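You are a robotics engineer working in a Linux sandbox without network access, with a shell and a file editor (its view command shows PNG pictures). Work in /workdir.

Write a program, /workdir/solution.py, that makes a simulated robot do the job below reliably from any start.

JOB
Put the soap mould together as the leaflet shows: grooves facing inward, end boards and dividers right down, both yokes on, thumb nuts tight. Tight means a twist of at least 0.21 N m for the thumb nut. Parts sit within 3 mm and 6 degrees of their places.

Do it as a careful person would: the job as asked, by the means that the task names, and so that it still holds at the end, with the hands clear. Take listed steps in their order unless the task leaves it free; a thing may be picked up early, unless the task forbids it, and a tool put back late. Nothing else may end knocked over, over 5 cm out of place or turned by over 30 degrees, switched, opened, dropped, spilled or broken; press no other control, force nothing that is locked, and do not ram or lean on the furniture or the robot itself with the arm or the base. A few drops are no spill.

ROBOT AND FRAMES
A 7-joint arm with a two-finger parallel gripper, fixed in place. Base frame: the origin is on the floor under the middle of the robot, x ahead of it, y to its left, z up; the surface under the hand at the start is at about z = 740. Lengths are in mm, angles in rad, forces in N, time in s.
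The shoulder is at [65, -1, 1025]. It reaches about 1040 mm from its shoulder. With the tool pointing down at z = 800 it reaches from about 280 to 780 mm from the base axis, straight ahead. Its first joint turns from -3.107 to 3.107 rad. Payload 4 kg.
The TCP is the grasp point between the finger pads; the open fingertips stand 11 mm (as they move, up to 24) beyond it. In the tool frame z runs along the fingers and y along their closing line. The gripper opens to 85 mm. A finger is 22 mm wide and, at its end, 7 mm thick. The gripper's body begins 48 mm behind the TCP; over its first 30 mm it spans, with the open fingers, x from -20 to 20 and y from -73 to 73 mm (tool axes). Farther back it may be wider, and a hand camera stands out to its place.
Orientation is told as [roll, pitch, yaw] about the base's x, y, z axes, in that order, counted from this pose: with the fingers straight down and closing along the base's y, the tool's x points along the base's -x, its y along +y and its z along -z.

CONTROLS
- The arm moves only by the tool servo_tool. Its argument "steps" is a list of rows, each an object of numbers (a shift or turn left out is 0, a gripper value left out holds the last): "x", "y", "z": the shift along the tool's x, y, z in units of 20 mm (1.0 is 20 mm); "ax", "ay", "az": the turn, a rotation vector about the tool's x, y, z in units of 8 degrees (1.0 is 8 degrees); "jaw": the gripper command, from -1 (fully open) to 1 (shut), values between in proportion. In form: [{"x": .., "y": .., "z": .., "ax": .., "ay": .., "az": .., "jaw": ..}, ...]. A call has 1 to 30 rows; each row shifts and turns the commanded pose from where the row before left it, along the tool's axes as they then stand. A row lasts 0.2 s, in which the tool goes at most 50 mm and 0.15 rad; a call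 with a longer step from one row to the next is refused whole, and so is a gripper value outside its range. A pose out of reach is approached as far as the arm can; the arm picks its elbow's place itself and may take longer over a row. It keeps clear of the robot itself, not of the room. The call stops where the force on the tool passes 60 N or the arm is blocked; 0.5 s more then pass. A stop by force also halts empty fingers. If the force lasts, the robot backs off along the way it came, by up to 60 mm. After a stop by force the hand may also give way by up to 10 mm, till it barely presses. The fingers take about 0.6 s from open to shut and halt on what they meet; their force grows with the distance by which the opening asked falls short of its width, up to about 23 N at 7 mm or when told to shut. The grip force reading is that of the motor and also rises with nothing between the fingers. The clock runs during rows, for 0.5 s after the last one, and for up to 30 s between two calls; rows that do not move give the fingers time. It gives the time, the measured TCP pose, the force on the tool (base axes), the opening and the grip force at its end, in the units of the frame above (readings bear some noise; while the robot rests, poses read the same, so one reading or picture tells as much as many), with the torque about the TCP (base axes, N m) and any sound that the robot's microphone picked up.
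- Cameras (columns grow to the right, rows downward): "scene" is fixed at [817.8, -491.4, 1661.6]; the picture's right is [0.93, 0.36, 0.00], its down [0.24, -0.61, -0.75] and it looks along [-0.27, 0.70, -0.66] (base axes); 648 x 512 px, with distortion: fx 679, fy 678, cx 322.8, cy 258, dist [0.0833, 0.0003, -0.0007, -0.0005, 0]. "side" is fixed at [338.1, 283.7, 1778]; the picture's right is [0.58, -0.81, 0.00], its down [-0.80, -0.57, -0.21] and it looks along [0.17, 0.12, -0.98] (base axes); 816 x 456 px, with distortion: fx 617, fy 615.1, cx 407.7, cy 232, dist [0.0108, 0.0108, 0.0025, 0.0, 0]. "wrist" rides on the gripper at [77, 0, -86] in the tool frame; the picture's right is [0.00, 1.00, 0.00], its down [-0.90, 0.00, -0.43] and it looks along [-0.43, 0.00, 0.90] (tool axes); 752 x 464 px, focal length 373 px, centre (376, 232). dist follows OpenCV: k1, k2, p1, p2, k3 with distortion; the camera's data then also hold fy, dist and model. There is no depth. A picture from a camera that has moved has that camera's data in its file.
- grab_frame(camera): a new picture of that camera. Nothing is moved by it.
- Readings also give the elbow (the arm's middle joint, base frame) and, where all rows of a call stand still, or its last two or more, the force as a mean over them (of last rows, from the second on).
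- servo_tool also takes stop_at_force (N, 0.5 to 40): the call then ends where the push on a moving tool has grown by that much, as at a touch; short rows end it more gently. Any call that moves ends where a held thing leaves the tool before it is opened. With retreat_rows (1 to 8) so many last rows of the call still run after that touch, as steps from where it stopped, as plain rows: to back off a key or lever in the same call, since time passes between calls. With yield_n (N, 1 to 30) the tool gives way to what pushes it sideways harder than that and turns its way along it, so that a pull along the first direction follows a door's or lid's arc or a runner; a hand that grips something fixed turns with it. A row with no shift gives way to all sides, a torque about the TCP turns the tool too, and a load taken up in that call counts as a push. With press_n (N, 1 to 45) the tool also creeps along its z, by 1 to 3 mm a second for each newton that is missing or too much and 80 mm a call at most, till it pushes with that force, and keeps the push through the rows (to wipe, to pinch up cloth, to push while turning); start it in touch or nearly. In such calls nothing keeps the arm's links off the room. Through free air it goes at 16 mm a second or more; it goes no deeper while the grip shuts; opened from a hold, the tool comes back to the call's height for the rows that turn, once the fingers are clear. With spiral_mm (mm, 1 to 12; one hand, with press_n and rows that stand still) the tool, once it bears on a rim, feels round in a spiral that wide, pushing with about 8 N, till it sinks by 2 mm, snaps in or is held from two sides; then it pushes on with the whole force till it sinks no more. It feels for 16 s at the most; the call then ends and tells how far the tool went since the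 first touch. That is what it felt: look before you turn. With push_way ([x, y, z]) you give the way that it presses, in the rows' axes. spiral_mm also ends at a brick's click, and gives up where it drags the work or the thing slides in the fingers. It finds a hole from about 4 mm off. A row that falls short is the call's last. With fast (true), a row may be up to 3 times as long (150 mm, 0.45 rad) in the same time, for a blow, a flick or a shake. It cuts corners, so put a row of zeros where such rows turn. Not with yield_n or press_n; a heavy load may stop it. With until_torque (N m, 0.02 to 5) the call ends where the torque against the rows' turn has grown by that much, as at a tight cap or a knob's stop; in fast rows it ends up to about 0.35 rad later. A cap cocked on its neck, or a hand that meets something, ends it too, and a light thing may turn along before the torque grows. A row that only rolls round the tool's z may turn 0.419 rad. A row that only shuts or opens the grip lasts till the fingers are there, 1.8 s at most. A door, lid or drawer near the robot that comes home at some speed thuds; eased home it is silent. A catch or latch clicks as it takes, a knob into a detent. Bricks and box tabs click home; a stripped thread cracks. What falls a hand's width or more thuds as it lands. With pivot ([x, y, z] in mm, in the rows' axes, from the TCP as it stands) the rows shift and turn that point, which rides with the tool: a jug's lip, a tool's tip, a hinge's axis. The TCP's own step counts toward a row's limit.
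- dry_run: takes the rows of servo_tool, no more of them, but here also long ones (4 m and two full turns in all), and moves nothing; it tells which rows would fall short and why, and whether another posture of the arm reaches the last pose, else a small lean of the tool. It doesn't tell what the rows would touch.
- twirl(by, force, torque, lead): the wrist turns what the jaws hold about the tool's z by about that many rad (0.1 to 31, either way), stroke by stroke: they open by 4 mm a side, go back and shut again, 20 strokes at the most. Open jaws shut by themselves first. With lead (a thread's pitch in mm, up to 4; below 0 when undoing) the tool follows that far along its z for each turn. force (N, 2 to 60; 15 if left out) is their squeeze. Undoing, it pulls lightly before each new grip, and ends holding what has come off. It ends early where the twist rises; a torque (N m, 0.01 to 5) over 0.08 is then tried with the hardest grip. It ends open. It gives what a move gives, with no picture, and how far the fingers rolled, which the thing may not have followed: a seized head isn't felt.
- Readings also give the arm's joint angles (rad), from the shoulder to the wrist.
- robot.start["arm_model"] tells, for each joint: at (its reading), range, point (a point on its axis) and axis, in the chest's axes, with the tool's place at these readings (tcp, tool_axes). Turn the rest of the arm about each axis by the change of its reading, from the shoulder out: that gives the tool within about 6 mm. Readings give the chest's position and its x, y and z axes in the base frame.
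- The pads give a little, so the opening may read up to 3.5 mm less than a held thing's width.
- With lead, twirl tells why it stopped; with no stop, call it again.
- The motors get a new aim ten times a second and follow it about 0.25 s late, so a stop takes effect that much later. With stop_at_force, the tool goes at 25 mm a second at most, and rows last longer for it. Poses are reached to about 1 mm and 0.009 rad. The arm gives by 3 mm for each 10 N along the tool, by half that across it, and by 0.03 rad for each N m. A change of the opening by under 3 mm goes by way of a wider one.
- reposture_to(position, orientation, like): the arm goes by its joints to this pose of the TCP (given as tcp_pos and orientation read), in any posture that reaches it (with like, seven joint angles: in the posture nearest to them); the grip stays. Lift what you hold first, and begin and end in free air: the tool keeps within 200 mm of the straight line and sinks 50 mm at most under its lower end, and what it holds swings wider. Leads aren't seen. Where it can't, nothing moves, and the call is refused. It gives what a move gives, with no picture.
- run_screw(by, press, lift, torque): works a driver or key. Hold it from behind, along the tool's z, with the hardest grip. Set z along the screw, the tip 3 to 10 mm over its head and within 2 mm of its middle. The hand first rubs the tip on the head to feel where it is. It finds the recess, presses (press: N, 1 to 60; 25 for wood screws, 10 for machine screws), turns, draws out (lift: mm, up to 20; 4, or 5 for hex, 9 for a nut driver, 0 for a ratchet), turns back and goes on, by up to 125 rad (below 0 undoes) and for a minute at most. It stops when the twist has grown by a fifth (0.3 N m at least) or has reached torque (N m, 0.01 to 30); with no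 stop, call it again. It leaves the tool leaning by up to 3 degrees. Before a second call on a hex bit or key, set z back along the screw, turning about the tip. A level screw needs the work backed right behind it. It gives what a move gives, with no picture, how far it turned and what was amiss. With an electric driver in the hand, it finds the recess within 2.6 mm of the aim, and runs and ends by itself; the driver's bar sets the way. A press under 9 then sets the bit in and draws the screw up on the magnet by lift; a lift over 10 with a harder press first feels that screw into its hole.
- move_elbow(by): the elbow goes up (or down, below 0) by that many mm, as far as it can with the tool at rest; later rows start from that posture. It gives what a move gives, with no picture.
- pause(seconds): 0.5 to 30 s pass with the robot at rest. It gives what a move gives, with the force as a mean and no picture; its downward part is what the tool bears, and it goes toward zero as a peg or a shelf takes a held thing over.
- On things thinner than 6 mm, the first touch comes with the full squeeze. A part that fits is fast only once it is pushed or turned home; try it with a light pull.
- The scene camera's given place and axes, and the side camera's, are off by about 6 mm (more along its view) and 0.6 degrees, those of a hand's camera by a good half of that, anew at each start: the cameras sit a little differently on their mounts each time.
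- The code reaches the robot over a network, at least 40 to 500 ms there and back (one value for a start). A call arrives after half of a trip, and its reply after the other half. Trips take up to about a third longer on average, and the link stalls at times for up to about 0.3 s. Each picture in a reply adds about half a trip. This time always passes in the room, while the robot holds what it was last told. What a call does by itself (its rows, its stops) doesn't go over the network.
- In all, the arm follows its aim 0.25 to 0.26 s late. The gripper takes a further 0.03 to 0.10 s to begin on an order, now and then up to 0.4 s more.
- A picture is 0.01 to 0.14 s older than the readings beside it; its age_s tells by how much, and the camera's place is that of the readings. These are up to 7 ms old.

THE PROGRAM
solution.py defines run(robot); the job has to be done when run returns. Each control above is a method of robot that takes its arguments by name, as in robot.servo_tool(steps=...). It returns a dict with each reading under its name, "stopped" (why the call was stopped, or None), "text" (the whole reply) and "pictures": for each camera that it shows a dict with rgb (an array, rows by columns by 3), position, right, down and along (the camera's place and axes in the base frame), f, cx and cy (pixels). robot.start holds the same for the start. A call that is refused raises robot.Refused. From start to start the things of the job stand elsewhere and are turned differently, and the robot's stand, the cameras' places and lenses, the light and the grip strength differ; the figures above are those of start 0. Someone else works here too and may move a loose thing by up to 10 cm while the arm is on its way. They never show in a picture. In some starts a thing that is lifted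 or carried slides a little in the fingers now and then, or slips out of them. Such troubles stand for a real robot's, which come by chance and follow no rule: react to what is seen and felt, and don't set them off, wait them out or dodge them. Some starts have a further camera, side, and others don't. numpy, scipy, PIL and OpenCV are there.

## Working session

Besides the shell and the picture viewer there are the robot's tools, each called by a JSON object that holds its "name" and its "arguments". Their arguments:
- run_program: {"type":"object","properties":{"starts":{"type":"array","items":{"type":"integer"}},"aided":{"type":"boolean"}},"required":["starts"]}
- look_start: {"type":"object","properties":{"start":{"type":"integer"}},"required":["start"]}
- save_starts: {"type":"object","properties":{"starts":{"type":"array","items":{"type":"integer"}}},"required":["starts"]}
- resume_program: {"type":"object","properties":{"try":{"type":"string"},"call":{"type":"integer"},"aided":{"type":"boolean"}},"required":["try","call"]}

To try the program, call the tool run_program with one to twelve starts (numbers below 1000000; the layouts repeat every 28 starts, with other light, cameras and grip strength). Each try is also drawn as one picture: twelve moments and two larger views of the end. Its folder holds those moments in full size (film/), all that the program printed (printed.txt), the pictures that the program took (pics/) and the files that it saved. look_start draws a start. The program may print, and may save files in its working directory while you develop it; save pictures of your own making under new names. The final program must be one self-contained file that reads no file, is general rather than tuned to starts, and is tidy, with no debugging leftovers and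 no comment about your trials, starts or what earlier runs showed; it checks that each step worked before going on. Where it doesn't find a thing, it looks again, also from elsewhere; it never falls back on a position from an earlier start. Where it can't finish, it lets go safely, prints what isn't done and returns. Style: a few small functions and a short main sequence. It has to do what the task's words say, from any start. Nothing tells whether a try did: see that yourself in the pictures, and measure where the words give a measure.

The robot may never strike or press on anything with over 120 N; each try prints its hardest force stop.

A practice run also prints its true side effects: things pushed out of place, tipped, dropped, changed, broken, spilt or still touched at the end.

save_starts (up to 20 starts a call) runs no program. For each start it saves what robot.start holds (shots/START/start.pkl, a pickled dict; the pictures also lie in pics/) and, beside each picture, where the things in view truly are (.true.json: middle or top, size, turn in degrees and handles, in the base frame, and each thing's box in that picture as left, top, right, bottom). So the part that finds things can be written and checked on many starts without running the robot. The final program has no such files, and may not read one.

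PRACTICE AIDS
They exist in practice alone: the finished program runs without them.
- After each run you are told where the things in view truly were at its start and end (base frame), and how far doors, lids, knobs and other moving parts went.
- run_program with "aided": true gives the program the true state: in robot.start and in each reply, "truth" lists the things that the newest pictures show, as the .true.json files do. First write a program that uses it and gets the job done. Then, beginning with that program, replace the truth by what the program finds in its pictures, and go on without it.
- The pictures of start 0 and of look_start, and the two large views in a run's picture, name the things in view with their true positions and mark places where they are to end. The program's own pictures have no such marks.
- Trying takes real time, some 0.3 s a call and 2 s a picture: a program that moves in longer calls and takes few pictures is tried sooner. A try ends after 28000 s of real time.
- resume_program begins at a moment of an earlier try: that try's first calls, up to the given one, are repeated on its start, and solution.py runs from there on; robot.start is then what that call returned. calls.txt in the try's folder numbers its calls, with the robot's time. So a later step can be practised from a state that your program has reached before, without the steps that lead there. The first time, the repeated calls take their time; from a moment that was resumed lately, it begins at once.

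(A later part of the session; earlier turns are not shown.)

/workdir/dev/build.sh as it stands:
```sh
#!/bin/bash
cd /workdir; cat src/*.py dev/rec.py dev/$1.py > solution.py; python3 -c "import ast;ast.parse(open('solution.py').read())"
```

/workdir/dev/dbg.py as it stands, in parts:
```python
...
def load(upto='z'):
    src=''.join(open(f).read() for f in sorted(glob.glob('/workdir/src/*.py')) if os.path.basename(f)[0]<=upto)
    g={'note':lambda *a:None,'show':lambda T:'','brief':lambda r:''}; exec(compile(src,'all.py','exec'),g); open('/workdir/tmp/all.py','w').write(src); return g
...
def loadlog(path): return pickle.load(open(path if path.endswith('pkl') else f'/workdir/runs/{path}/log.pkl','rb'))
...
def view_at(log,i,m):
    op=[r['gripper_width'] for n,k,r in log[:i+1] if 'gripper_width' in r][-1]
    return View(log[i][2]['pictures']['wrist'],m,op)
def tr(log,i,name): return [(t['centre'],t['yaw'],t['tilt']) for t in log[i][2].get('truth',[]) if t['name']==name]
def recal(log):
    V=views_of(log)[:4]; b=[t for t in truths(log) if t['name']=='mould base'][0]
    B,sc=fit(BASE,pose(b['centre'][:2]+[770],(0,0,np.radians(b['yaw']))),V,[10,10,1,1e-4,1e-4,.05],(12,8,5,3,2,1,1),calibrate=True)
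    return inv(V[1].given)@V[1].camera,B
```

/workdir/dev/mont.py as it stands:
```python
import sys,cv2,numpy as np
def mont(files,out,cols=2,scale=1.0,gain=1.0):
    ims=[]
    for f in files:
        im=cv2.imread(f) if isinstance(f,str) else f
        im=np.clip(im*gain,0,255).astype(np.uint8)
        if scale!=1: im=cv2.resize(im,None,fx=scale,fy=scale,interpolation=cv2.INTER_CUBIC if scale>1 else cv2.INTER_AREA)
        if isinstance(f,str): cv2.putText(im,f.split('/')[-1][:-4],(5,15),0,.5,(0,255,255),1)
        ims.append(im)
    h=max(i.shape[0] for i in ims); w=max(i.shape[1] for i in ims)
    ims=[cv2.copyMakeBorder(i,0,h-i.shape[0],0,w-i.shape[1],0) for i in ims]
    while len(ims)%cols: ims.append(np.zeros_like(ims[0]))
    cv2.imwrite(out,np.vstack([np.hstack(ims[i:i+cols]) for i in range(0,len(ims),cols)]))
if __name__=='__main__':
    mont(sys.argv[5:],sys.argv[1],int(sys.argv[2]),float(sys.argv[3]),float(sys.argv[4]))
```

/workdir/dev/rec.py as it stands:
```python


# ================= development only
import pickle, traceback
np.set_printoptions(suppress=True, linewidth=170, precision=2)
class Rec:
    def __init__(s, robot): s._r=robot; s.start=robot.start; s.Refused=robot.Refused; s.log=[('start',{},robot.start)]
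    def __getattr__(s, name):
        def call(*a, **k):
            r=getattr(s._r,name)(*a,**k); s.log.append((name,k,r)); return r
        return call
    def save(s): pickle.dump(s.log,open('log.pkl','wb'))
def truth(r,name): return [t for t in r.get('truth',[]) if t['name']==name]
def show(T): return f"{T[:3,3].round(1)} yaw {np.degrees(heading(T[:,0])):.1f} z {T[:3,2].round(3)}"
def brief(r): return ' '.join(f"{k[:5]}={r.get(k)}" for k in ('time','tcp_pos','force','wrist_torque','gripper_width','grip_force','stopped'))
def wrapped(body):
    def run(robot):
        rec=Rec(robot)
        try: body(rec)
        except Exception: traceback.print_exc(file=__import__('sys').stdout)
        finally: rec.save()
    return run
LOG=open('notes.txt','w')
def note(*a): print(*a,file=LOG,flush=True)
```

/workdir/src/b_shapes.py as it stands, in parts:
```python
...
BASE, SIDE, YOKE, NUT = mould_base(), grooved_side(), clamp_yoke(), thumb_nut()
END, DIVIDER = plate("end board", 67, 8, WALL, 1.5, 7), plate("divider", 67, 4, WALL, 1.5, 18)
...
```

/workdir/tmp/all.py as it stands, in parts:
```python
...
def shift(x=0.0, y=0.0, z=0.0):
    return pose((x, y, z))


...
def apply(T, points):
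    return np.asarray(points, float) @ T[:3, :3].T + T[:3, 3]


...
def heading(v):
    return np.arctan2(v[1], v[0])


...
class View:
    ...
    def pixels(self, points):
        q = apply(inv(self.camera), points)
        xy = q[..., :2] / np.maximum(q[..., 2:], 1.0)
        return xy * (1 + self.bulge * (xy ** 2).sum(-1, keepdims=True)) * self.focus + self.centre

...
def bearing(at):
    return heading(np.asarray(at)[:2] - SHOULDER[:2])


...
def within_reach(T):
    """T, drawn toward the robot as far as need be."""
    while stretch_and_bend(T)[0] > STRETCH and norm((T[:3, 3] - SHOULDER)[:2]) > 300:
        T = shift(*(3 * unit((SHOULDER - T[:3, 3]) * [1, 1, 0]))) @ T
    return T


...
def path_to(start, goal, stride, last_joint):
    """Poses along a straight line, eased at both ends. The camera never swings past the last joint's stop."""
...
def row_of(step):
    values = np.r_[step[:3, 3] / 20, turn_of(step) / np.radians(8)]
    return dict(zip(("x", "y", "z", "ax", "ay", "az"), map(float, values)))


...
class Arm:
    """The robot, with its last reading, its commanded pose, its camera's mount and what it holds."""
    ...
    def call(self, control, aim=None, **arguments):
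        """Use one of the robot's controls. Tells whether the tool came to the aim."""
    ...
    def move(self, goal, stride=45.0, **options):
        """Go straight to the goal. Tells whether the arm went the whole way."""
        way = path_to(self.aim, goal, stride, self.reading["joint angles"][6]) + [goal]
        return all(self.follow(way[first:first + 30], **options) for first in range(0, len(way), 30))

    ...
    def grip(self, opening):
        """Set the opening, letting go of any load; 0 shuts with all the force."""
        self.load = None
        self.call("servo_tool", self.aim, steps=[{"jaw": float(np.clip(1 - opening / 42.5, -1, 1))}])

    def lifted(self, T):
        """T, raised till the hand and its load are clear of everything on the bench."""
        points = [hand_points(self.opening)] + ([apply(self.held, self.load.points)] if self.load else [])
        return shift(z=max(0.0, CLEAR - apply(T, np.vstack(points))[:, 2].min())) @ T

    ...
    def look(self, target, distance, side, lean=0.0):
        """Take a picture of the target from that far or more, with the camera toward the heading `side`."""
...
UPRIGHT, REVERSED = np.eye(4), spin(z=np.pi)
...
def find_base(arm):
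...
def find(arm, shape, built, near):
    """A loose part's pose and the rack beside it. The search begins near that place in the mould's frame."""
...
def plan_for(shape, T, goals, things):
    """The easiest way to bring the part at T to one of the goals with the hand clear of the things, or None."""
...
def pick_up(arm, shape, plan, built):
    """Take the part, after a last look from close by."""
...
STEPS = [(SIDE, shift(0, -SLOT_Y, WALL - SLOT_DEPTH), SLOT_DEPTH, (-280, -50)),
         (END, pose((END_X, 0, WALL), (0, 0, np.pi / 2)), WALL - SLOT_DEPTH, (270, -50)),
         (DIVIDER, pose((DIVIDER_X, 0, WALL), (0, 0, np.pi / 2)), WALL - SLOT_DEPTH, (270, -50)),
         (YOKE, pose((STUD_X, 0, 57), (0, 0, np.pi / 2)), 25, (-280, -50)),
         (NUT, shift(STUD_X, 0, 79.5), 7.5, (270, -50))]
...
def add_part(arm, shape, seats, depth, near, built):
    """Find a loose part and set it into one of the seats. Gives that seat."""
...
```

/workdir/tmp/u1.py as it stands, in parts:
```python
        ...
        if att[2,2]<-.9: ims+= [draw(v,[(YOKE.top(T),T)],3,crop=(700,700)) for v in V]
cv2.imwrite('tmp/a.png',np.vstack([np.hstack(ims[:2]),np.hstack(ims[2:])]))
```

```bash
cd /workdir; cat > tmp/sl.py <<'E'
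import sys; sys.path.insert(0,'dev')
from dbg import *
import re
for run in sys.argv[1:]:
    log=loadlog(run)
    for line in open(f'runs/{run}/notes.txt'):
        m=re.match(r'TROUBLE the (.*) slipped out of the fingers (\d+)',line)
        if not m: continue
        name,n=m.group(1),int(m.group(2))
        i=max(j for j in range(n) if log[j][2].get('grip_force',0)>15)
        g=max(j for j in range(i) if log[j][1].get('steps',[{}])[0].get('jaw',0)==1)
        print(run,name,'grip call',g,'t',log[g][2]['time'])
        for j in range(g,i+1):
            r=log[j][2]
            if 'tcp_pos' in r: print('   ',j,len(log[j][1].get('steps',[])),r['time'],r['tcp_pos'],r['gripper_width'],r['grip_force'],str(r.get('stopped') or '')[:110], r.get('sound',''))
        for j in range(n,len(log)):
            t=tr(log,j,name)
            if t: print('    then',j,t); break
E
python3 tmp/sl.py 019_start2 019_start4 019_start5 015_start23 010_start25
```

```text
019_start2 clamp yoke grip call 213 t 418.6
    213 1 418.6 [696.1, -36.9, 780.3] 21.9 22.3  
    214 7 420.6 [695.0, -37.3, 799.6] 21.9 22.4  
    215 6 422.4 [696.0, -37.2, 883.3] 0.2 16.5  
    then 219 [([675.0, 0.0, 748.0], -143.0, 180), ([572.0, -157.0, 755.0], -9.0, 8)]
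019_start4 thumb nut grip call 286 t 676.8
    286 1 676.8 [145.6, -548.7, 773.7] 30.2 30.0  
    287 7 679.3 [146.2, -548.1, 793.7] 0.2 21.9 stopped in row 7: the held thing left the tool; the commanded pose is now the measured one 
    then 288 [([152.0, -550.0, 750.0], -97.0, 22), ([95.0, -583.0, 747.0], 46.0, 0)]
019_start5 grooved side grip call 24 t 59.4
    24 1 59.4 [665.5, -272.8, 796.1] 12.1 25.8  
    25 7 61.6 [665.8, -272.4, 814.8] 12.1 25.8  
    26 7 63.8 [665.9, -272.4, 907.5] 12.1 25.8  
    27 29 69.5 [429.9, -383.1, 905.6] 0.0 21.1 stopped in row 25: the held thing left the tool; the commanded pose is now the measured one 
    then 31 [([627.0, -233.0, 771.0], -135.0, 0), ([417.0, -366.0, 776.0], -103.0, 90)]
015_start23 clamp yoke grip call 214 t 512.1
    214 1 512.1 [457.8, -226.0, 771.4] 10.2 44.1  
    215 7 514.4 [457.5, -225.6, 791.8] 10.2 43.7  
    216 7 517.1 [458.7, -225.7, 887.8] 0.1 30.9 stopped in row 7: the held thing left the tool; the commanded pose is now the measured one 
    then 220 [([630.0, -139.0, 755.0], 18.0, 7), ([504.0, -279.0, 760.0], -145.0, 180)]
```

View /workdir/runs/019_start5/film.png

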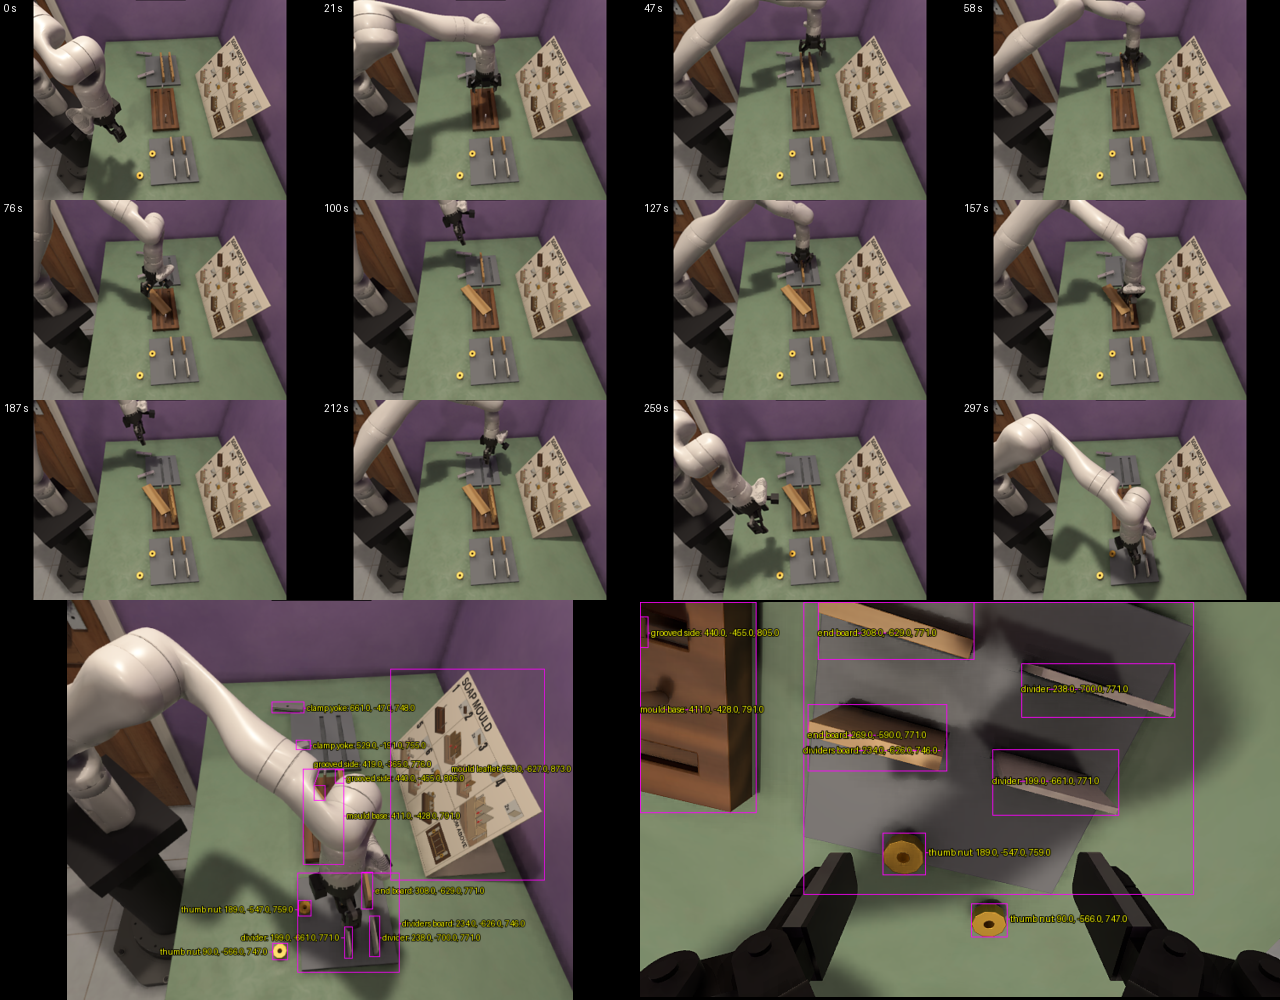

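```bash
cd /workdir; cat > dev/drop.py <<'E'
def forced_drop(arm, goal, rng):
    """open the fingers somewhere on the way to the goal"""
    up, over = [within_reach(arm.lifted(T)) for T in (arm.aim, goal)]
    if rng.random() < 0.4:
        way = path_to(arm.aim, up, 25, arm.reading["joint angles"][6])
    else:
        arm.move(up)
        way = path_to(arm.aim, over, 45, arm.reading["joint angles"][6])[:26]
    k = rng.integers(0, len(way))
    way = way[:k + 2]
    rows = [row_of(inv(a) @ b) for a, b in zip([arm.aim] + way, way)]
    rows[max(0, len(rows) - 3)]["jaw"] = 1 - (arm.opening + 12) / 42.5
    arm.call("servo_tool", way[-1], steps=rows)
    was = arm.load.name; arm.load = None
    return was
E
cat > dev/x2.py <<'E'
def main(robot):
    arm = Arm(robot); rng = np.random.default_rng(int(abs(robot.start["force"][0]) * 1000 + robot.start["pictures"]["scene"]["position"][0] * 10) % 99991)
    built = [(BASE, find_base(arm))]; mould = built[0][1]
    drop_sides = rng.random() < 0.5
    for shape, seat, depth, near in STEPS[:3]:
        seats = [mould @ turn @ seat for turn in (UPRIGHT, REVERSED)]
        for k in range(2):
            try:
                if shape is SIDE and not drop_sides:
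                    built.append((shape, add_part(arm, shape, seats[k:k + 1], depth, near, built))); continue
                T, racks = find(arm, shape, built, near)
                plan = plan_for(shape, T, [seats[k] @ t for t in shape.alike], built + racks)
                if not plan: continue
                pick_up(arm, shape, plan, built)
                forced_drop(arm, shift(z=depth + 15) @ plan.goal @ inv(arm.held), rng)
            except Trouble as e:
                note("TROUBLE", e); arm.grip(85); continue
            was = arm.tool @ arm.held
            arm.grip(85)
            arm.look(np.r_[was[:2, 3], mould[2, 3]], 330, heading(mould[:, 1]), 0.3)
            i = len(robot.log) - 1
            ts = sorted(truth(robot.log[-1][2], shape.name), key=lambda t: norm(np.array(t["centre"][:2]) - was[:2, 3]) - 50 * (t["tilt"] > 20))
            if ts:
                at = np.array(ts[0]["centre"], float); idx = [i]
                for turn in (-0.8, 0.8):
                    arm.look(at, 190, bearing(at) + turn); idx.append(len(robot.log) - 1)
                note("DROP", repr(dict(name=shape.name, idx=idx, was=was.round(3).tolist(), truth={k: ts[0][k] for k in ("centre", "yaw", "tilt")}, built=[(s.name, T.round(4).tolist()) for s, T in built])))
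run=wrapped(main)
E
cat dev/drop.py dev/x2.py > dev/x2b.py; dev/build.sh x2b
```

```text
(no output)
```

{"name": "run_program", "arguments": {"starts": [30,33,38,41], "aided": true}}

```text
start 30: the program ran to its end; ended at 344 s after 165 calls; force stops 0; side effects: none; picture: runs/020_start30/film.png
truly, at the start (base frame, mm): grooved side middle [713.0, -152.0, 771.0], turned -138.0 degrees; end board middle [336.0, -513.0, 771.0], turned -140.0 degrees; divider middle [260.0, -577.0, 771.0], turned -140.0 degrees; clamp yoke middle [696.0, -38.0, 760.0], turned -153.0 degrees; grooved side middle [750.0, -192.0, 771.0], turned 42.0 degrees; end board middle [372.0, -555.0, 771.0], turned -140.0 degrees; divider middle [296.0, -619.0, 771.0], turned -140.0 degrees; clamp yoke middle [573.0, -158.0, 755.0], turned -9.0 degrees; thumb nut middle [274.0, -366.0, 747.0], turned -126.0 degrees; thumb nut middle [193.0, -528.0, 759.0], turned -69.0 degrees; mould base middle [482.0, -357.0, 791.0], turned -135.0 degrees; dividers board middle [298.0, -545.0, 746.0], turned -140.0 degrees
truly, at the end (base frame, mm): grooved side middle [508.0, -382.0, 790.0], turned 45.0 degrees; end board middle [336.0, -512.0, 771.0], turned -140.0 degrees; divider middle [260.0, -576.0, 771.0], turned -140.0 degrees; clamp yoke middle [695.0, -37.0, 760.0], turned -153.0 degrees; grooved side middle [456.0, -331.0, 790.0], turned -135.0 degrees; end board middle [427.0, -523.0, 753.0], turned -117.0 degrees; divider middle [295.0, -619.0, 771.0], turned -140.0 degrees; clamp yoke middle [572.0, -158.0, 755.0], turned -8.0 degrees; thumb nut middle [274.0, -366.0, 747.0], turned -126.0 degrees; thumb nut middle [192.0, -528.0, 759.0], turned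 -69.0 degrees; dividers board middle [298.0, -544.0, 746.0], turned -140.0 degrees; mould base middle [482.0, -357.0, 791.0], turned -135.0 degrees; shipping carton back wall middle [193.0, -695.0, 534.0], turned to 178.0 degrees (shut 90.0, open 0.0); shipping carton back top flap middle [269.0, -770.0, 534.0], turned to 0.0 degrees (shut 90.0, open 0.0); shipping carton back bottom flap middle [118.0, -619.0, 534.0], turned to 0.0 degrees (shut 90.0, open 0.0); shipping carton right wall middle [167.0, -721.0, 528.0], turned to 2.0 degrees (shut 90.0, open 0.0)
truly, parts that move: shipping carton back wall turns from 90 (shut) to 0 (open) degrees: 178 at the start, 178 to 178 on the way, 178 at the end; shipping carton back bottom flap turns from 90 (shut) to 0 (open) degrees: 0 at the start, 0 to 0 on the way, 0 at the end; shipping carton back top flap turns from 90 (shut) to 0 (open) degrees: 0 at the start, 0 to 0 on the way, 0 at the end; shipping carton right wall turns from 90 (shut) to 0 (open) degrees: 2 at the start, 2 to 2 on the way, 2 at the end

start 33: the program ran to its end; ended at 332 s after 154 calls; force stops 0; side effects: none; picture: runs/020_start33/film.png
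truly, at the start (base frame, mm): grooved side middle [626.0, -233.0, 771.0], turned -135.0 degrees; end board middle [269.0, -590.0, 771.0], turned -135.0 degrees; divider middle [199.0, -661.0, 771.0], turned -135.0 degrees; clamp yoke middle [661.0, -47.0, 748.0], turned -58.0 degrees; grooved side middle [665.0, -272.0, 771.0], turned 45.0 degrees; end board middle [308.0, -629.0, 771.0], turned -135.0 degrees; divider middle [238.0, -700.0, 771.0], turned -135.0 degrees; clamp yoke middle [529.0, -191.0, 755.0], turned -30.0 degrees; thumb nut middle [189.0, -547.0, 759.0], turned -47.0 degrees; thumb nut middle [90.0, -566.0, 747.0], turned -175.0 degrees; dividers board middle [234.0, -626.0, 746.0], turned -135.0 degrees
truly, at the end (base frame, mm): grooved side middle [625.0, -232.0, 771.0], turned -135.0 degrees; end board middle [342.0, -502.0, 797.0], turned -66.0 degrees; divider middle [395.0, -440.0, 797.0], turned -57.0 degrees; clamp yoke middle [661.0, -47.0, 748.0], turned -58.0 degrees; grooved side middle [663.0, -271.0, 771.0], turned 45.0 degrees; end board middle [298.0, -544.0, 755.0], turned -134.0 degrees; divider middle [298.0, -754.0, 742.0], turned -147.0 degrees; clamp yoke middle [529.0, -190.0, 755.0], turned -30.0 degrees; thumb nut middle [190.0, -547.0, 759.0], turned -47.0 degrees; thumb nut middle [90.0, -566.0, 747.0], turned -175.0 degrees; mould base middle [411.0, -428.0, 791.0], turned -135.0 degrees; dividers board middle [234.0, -626.0, 746.0], turned -135.0 degrees; mould leaflet middle [653.0, -627.0, 873.0], turned -134.0 degrees; sides board middle [625.0, -232.0, 746.0], turned -135.0 degrees

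start 38: the program ran to its end; ended at 384 s after 175 calls; force stops 0; side effects: none; picture: runs/020_start38/film.png
truly, at the start (base frame, mm): grooved side middle [662.0, -269.0, 771.0], turned -135.0 degrees; end board middle [305.0, -626.0, 771.0], turned -135.0 degrees; divider middle [234.0, -697.0, 771.0], turned -135.0 degrees; clamp yoke middle [639.0, -211.0, 760.0], turned 36.0 degrees; grooved side middle [701.0, -308.0, 771.0], turned 45.0 degrees; end board middle [344.0, -665.0, 771.0], turned -135.0 degrees; divider middle [273.0, -735.0, 771.0], turned -135.0 degrees; clamp yoke middle [507.0, -200.0, 748.0], turned 101.0 degrees; thumb nut middle [239.0, -506.0, 747.0], turned -102.0 degrees; thumb nut middle [168.0, -597.0, 747.0], turned -1.0 degrees; sides board middle [662.0, -269.0, 746.0], turned -135.0 degrees
truly, at the end (base frame, mm): grooved side middle [474.0, -491.0, 790.0], turned 45.0 degrees; end board middle [412.0, -508.0, 798.0], turned -3.0 degrees; divider middle [234.0, -696.0, 771.0], turned -135.0 degrees; clamp yoke middle [639.0, -211.0, 760.0], turned 36.0 degrees; grooved side middle [421.0, -437.0, 790.0], turned -135.0 degrees; end board middle [467.0, -448.0, 797.0], turned -24.0 degrees; divider middle [262.0, -731.0, 754.0], turned -140.0 degrees; clamp yoke middle [507.0, -200.0, 748.0], turned 101.0 degrees; thumb nut middle [239.0, -506.0, 747.0], turned -102.0 degrees; thumb nut middle [168.0, -597.0, 747.0], turned -1.0 degrees; dividers board middle [269.0, -661.0, 746.0], turned -135.0 degrees; mould base middle [446.0, -463.0, 791.0], turned -135.0 degrees; mould leaflet middle [669.0, -686.0, 873.0], turned -135.0 degrees

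start 41: the program ran to its end; ended at 353 s after 165 calls; force stops 0; side effects: none; picture: runs/020_start41/film.png
truly, at the start (base frame, mm): grooved side middle [702.0, -229.0, 771.0], turned -136.0 degrees; end board middle [340.0, -590.0, 771.0], turned -135.0 degrees; divider middle [269.0, -661.0, 771.0], turned -135.0 degrees; clamp yoke middle [755.0, -74.0, 755.0], turned 65.0 degrees; grooved side middle [740.0, -268.0, 771.0], turned 44.0 degrees; end board middle [379.0, -629.0, 771.0], turned -135.0 degrees; divider middle [308.0, -700.0, 771.0], turned -135.0 degrees; clamp yoke middle [564.0, -179.0, 755.0], turned -38.0 degrees; thumb nut middle [315.0, -458.0, 747.0], turned -148.0 degrees; thumb nut middle [161.0, -585.0, 747.0], turned 112.0 degrees; mould base middle [482.0, -428.0, 791.0], turned -135.0 degrees; sides board middle [702.0, -229.0, 746.0], turned -136.0 degrees; dividers board middle [305.0, -626.0, 746.0], turned -135.0 degrees
truly, at the end (base frame, mm): grooved side middle [508.0, -455.0, 790.0], turned 45.0 degrees; end board middle [511.0, -401.0, 825.0], turned -46.0 degrees; divider middle [270.0, -660.0, 771.0], turned -135.0 degrees; clamp yoke middle [756.0, -74.0, 755.0], turned 66.0 degrees; grooved side middle [454.0, -400.0, 790.0], turned -135.0 degrees; end board middle [413.0, -517.0, 797.0], turned -68.0 degrees; divider middle [350.0, -748.0, 749.0], turned -138.0 degrees; clamp yoke middle [564.0, -179.0, 755.0], turned -38.0 degrees; thumb nut middle [315.0, -458.0, 747.0], turned -148.0 degrees; thumb nut middle [161.0, -585.0, 747.0], turned 112.0 degrees; dividers board middle [304.0, -625.0, 746.0], turned -135.0 degrees; mould base middle [482.0, -428.0, 791.0], turned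 -135.0 degrees; mould leaflet middle [704.0, -653.0, 873.0], turned -131.0 degrees
```

```bash
cd /workdir; cat > dev/drops.py <<'E'
import sys; sys.path.insert(0,'/workdir/dev')
from dbg import *
SH={s.name:s for s in (BASE,SIDE,END,DIVIDER,YOKE,NUT)}
def drops(runs):
    for run in runs:
        log=loadlog(run); m,B=recal(log)
        for line in open(f'/workdir/runs/{run}/notes.txt'):
            if line.startswith('DROP'):
                d=eval(line[5:]); d['run']=run; d['views']=[view_at(log,i,m) for i in d['idx']]
                d['shape']=SH[d['name']]; d['built']=[(SH[n],np.array(T)) for n,T in d['built']]; d['was']=np.array(d['was'])
                yield d
E
cat > tmp/d1.py <<'E'
import sys; sys.path.insert(0,'dev')
from drops import *
ims=[]
for k,d in enumerate(drops(sys.argv[1:])):
    B=d['built'][0][1]; c=np.array(d['truth']['centre'],float)
    print(k,d['run'],d['name'],'was',apply(inv(B),d['was'][:3,3]).round(0),'now',apply(inv(B),c).round(0),d['truth']['tilt'])
    v=d['views'][1]; u=v.pixels(c[None])[0]
    im=cv2.getRectSubPix(np.clip(v.rgb[...,::-1]*1.3,0,255).astype(np.uint8),(300,260),(float(u[0]),float(u[1])))
    cv2.putText(im,str(k),(5,20),0,.7,(255,255,0),2); ims.append(im)
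while len(ims)%5: ims.append(ims[0]*0)
cv2.imwrite('tmp/a.png',np.vstack([np.hstack(ims[i:i+5]) for i in range(0,len(ims),5)]))
E
python3 tmp/d1.py 020_start30 020_start33 020_start38 020_start41; grep -h TROUBLE runs/020*/notes.txt
```

```text
0 020_start30 end board was [191.   6. 140.] now [214.   7.   1.] 0
1 020_start30 end board was [117.  39. 140.] now [156.  80. -17.] 95
2 020_start30 divider was [317.  52. 104.] now [316.  52.   1.] 0
3 020_start30 divider was [317.  52.  66.] now [318.  53.   1.] 0
4 020_start33 grooved side was [-291.   67.  104.] now [-290.   67.   -1.] 0
5 020_start33 grooved side was [-290.   67.   82.] now [-290.   65.   -1.] 0
6 020_start33 end board was [ 76.   1. 138.] now [101.   4.  25.] 0
7 020_start33 end board was [114.  46. 140.] now [162.   3. -17.] 90
8 020_start33 divider was [313.  68. 137.] now [310. 153. -30.] 90
9 020_start33 divider was [-22.   1. 138.] now [20. -2. 25.] 0
10 020_start38 end board was [ 64.   2. 139.] now [55.  4. 31.] 93
11 020_start38 end board was [-15.  12. 138.] now [-25.   4.  27.] 90
12 020_start38 divider was [311.  60. 123.] now [315.  71.   1.] 0
13 020_start38 divider was [316.  71. 120.] now [320.  59. -16.] 90
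14 020_start41 end board was [ 85.  10. 139.] now [111.  16.  26.] 0
15 020_start41 end board was [-64.   0. 138.] now [-41.   2.  54.] 43
16 020_start41 divider was [311.  67. 120.] now [319. 135. -22.] 105
TROUBLE the divider slipped out of the fingers
```

View /workdir/tmp/a.png

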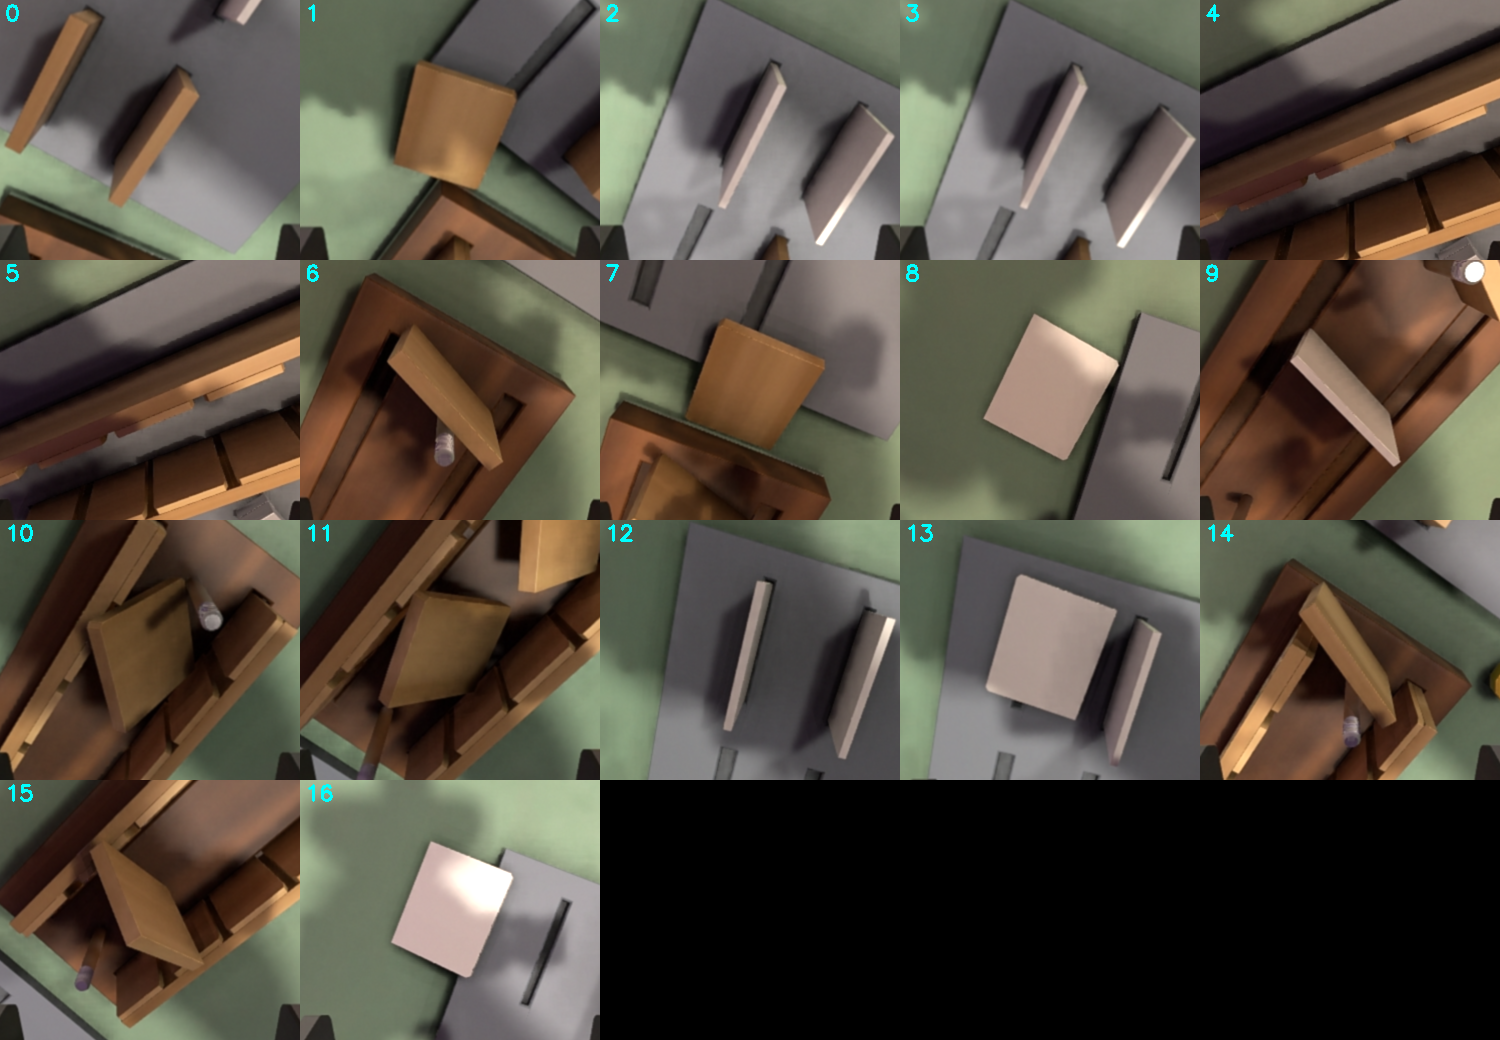

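```bash
cd /workdir; cat > tmp/d2.py <<'E'
import sys; sys.path.insert(0,'dev')
from drops import *
ims=[]
for k,d in enumerate(drops(['020_start30','020_start33','020_start38','020_start41'])):
    if k not in (1,7,8,13): continue
    c=np.array(d['truth']['centre'],float)
    for v in d['views'][1:]:
        u=v.pixels(c[None])[0]
        im=cv2.getRectSubPix(np.clip(v.rgb[...,::-1]*1.3,0,255).astype(np.uint8),(180,180),(float(u[0]),float(u[1])))
        ims.append(cv2.resize(im,None,fx=2.2,fy=2.2,interpolation=cv2.INTER_CUBIC))
cv2.imwrite('tmp/a.png',np.vstack([np.hstack(ims[0::2]),np.hstack(ims[1::2])]))
print(cv2.__version__, hasattr(cv2,'createLineSegmentDetector'))
E
python3 tmp/d2.py; grep -B8 TROUBLE runs/020*/notes.txt | grep -v DROP | tail -4 | cut -c1-200; cat src/a_geometry.py
```

```text
4.12.0 True
runs/020_start41/notes.txt-rack [('[ 302.7 -625.6  752. ] yaw -135.2 z [-0.  0.  1.]', np.float64(0.7112367943575437))]
runs/020_start41/notes.txt-  hover [ 268.6 -660.3  799.4] yaw 44.7 z [0.   0.01 1.  ] 0.8875962506145746
runs/020_start41/notes.txt-  gripped False time=347.2 tcp_p=[268.1, -660.5, 798.1] force=[0.4, 0.3, 0.1] wrist=[0.02, -0.01, -0.03] gripp=3.8 grip_=21.9 stopp=None
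runs/020_start41/notes.txt:TROUBLE the divider slipped out of the fingers
"""Put the soap mould together: sides, end boards, dividers, yokes, thumb nuts.

Parts are found by fitting edge models to the hand camera's pictures and set in by feel.
Lengths are in mm, angles in rad, forces in N. A pose is a 4 x 4 matrix in the base frame.
"""
import collections
import copy
import functools
import itertools

import cv2
import numpy as np
from numpy.linalg import inv, norm
from scipy.spatial.transform import Rotation

UP = np.array([0.0, 0.0, 1.0])
BENCH = 740.0                    # height of the bench top
RACK = BENCH + 12                # height of the boards that hold the wooden parts
SLOT_Y, SLOT_DEPTH = 36.0, 8.0   # the mould's frame lies in the middle of the base's top face
END_X, DIVIDER_X, STUD_X = 64.1, 21.5, 90.0
STUD_TOP = 72.0
WALL = 55.0                      # height of sides, end boards and dividers
PITCH = 1.25                     # of the studs' thread


class Trouble(Exception):
    """A step did not work."""


# ---------------------------------------------------------------- poses

def pose(at=(0, 0, 0), turn=(0, 0, 0)):
    T = np.eye(4)
    T[:3, :3], T[:3, 3] = cv2.Rodrigues(np.array(turn, float))[0], at
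    return T


def shift(x=0.0, y=0.0, z=0.0):
    return pose((x, y, z))


def spin(x=0.0, y=0.0, z=0.0):
    return pose(turn=(x, y, z))


def placed(T, at):
    """The attitude of T at another point."""
    return shift(*(np.asarray(at) - T[:3, 3])) @ T


def apply(T, points):
    return np.asarray(points, float) @ T[:3, :3].T + T[:3, 3]


def turn_of(T):
    return Rotation.from_matrix(T[:3, :3]).as_rotvec()


def heading(v):
    return np.arctan2(v[1], v[0])


def tilt_of(T):
    return np.arccos(np.clip(T[2, 2], -1, 1))


def wrap(angle):
    return (angle + np.pi) % (2 * np.pi) - np.pi


def unit(v):
    return v / np.maximum(norm(v, axis=-1, keepdims=True), 1e-9)
```

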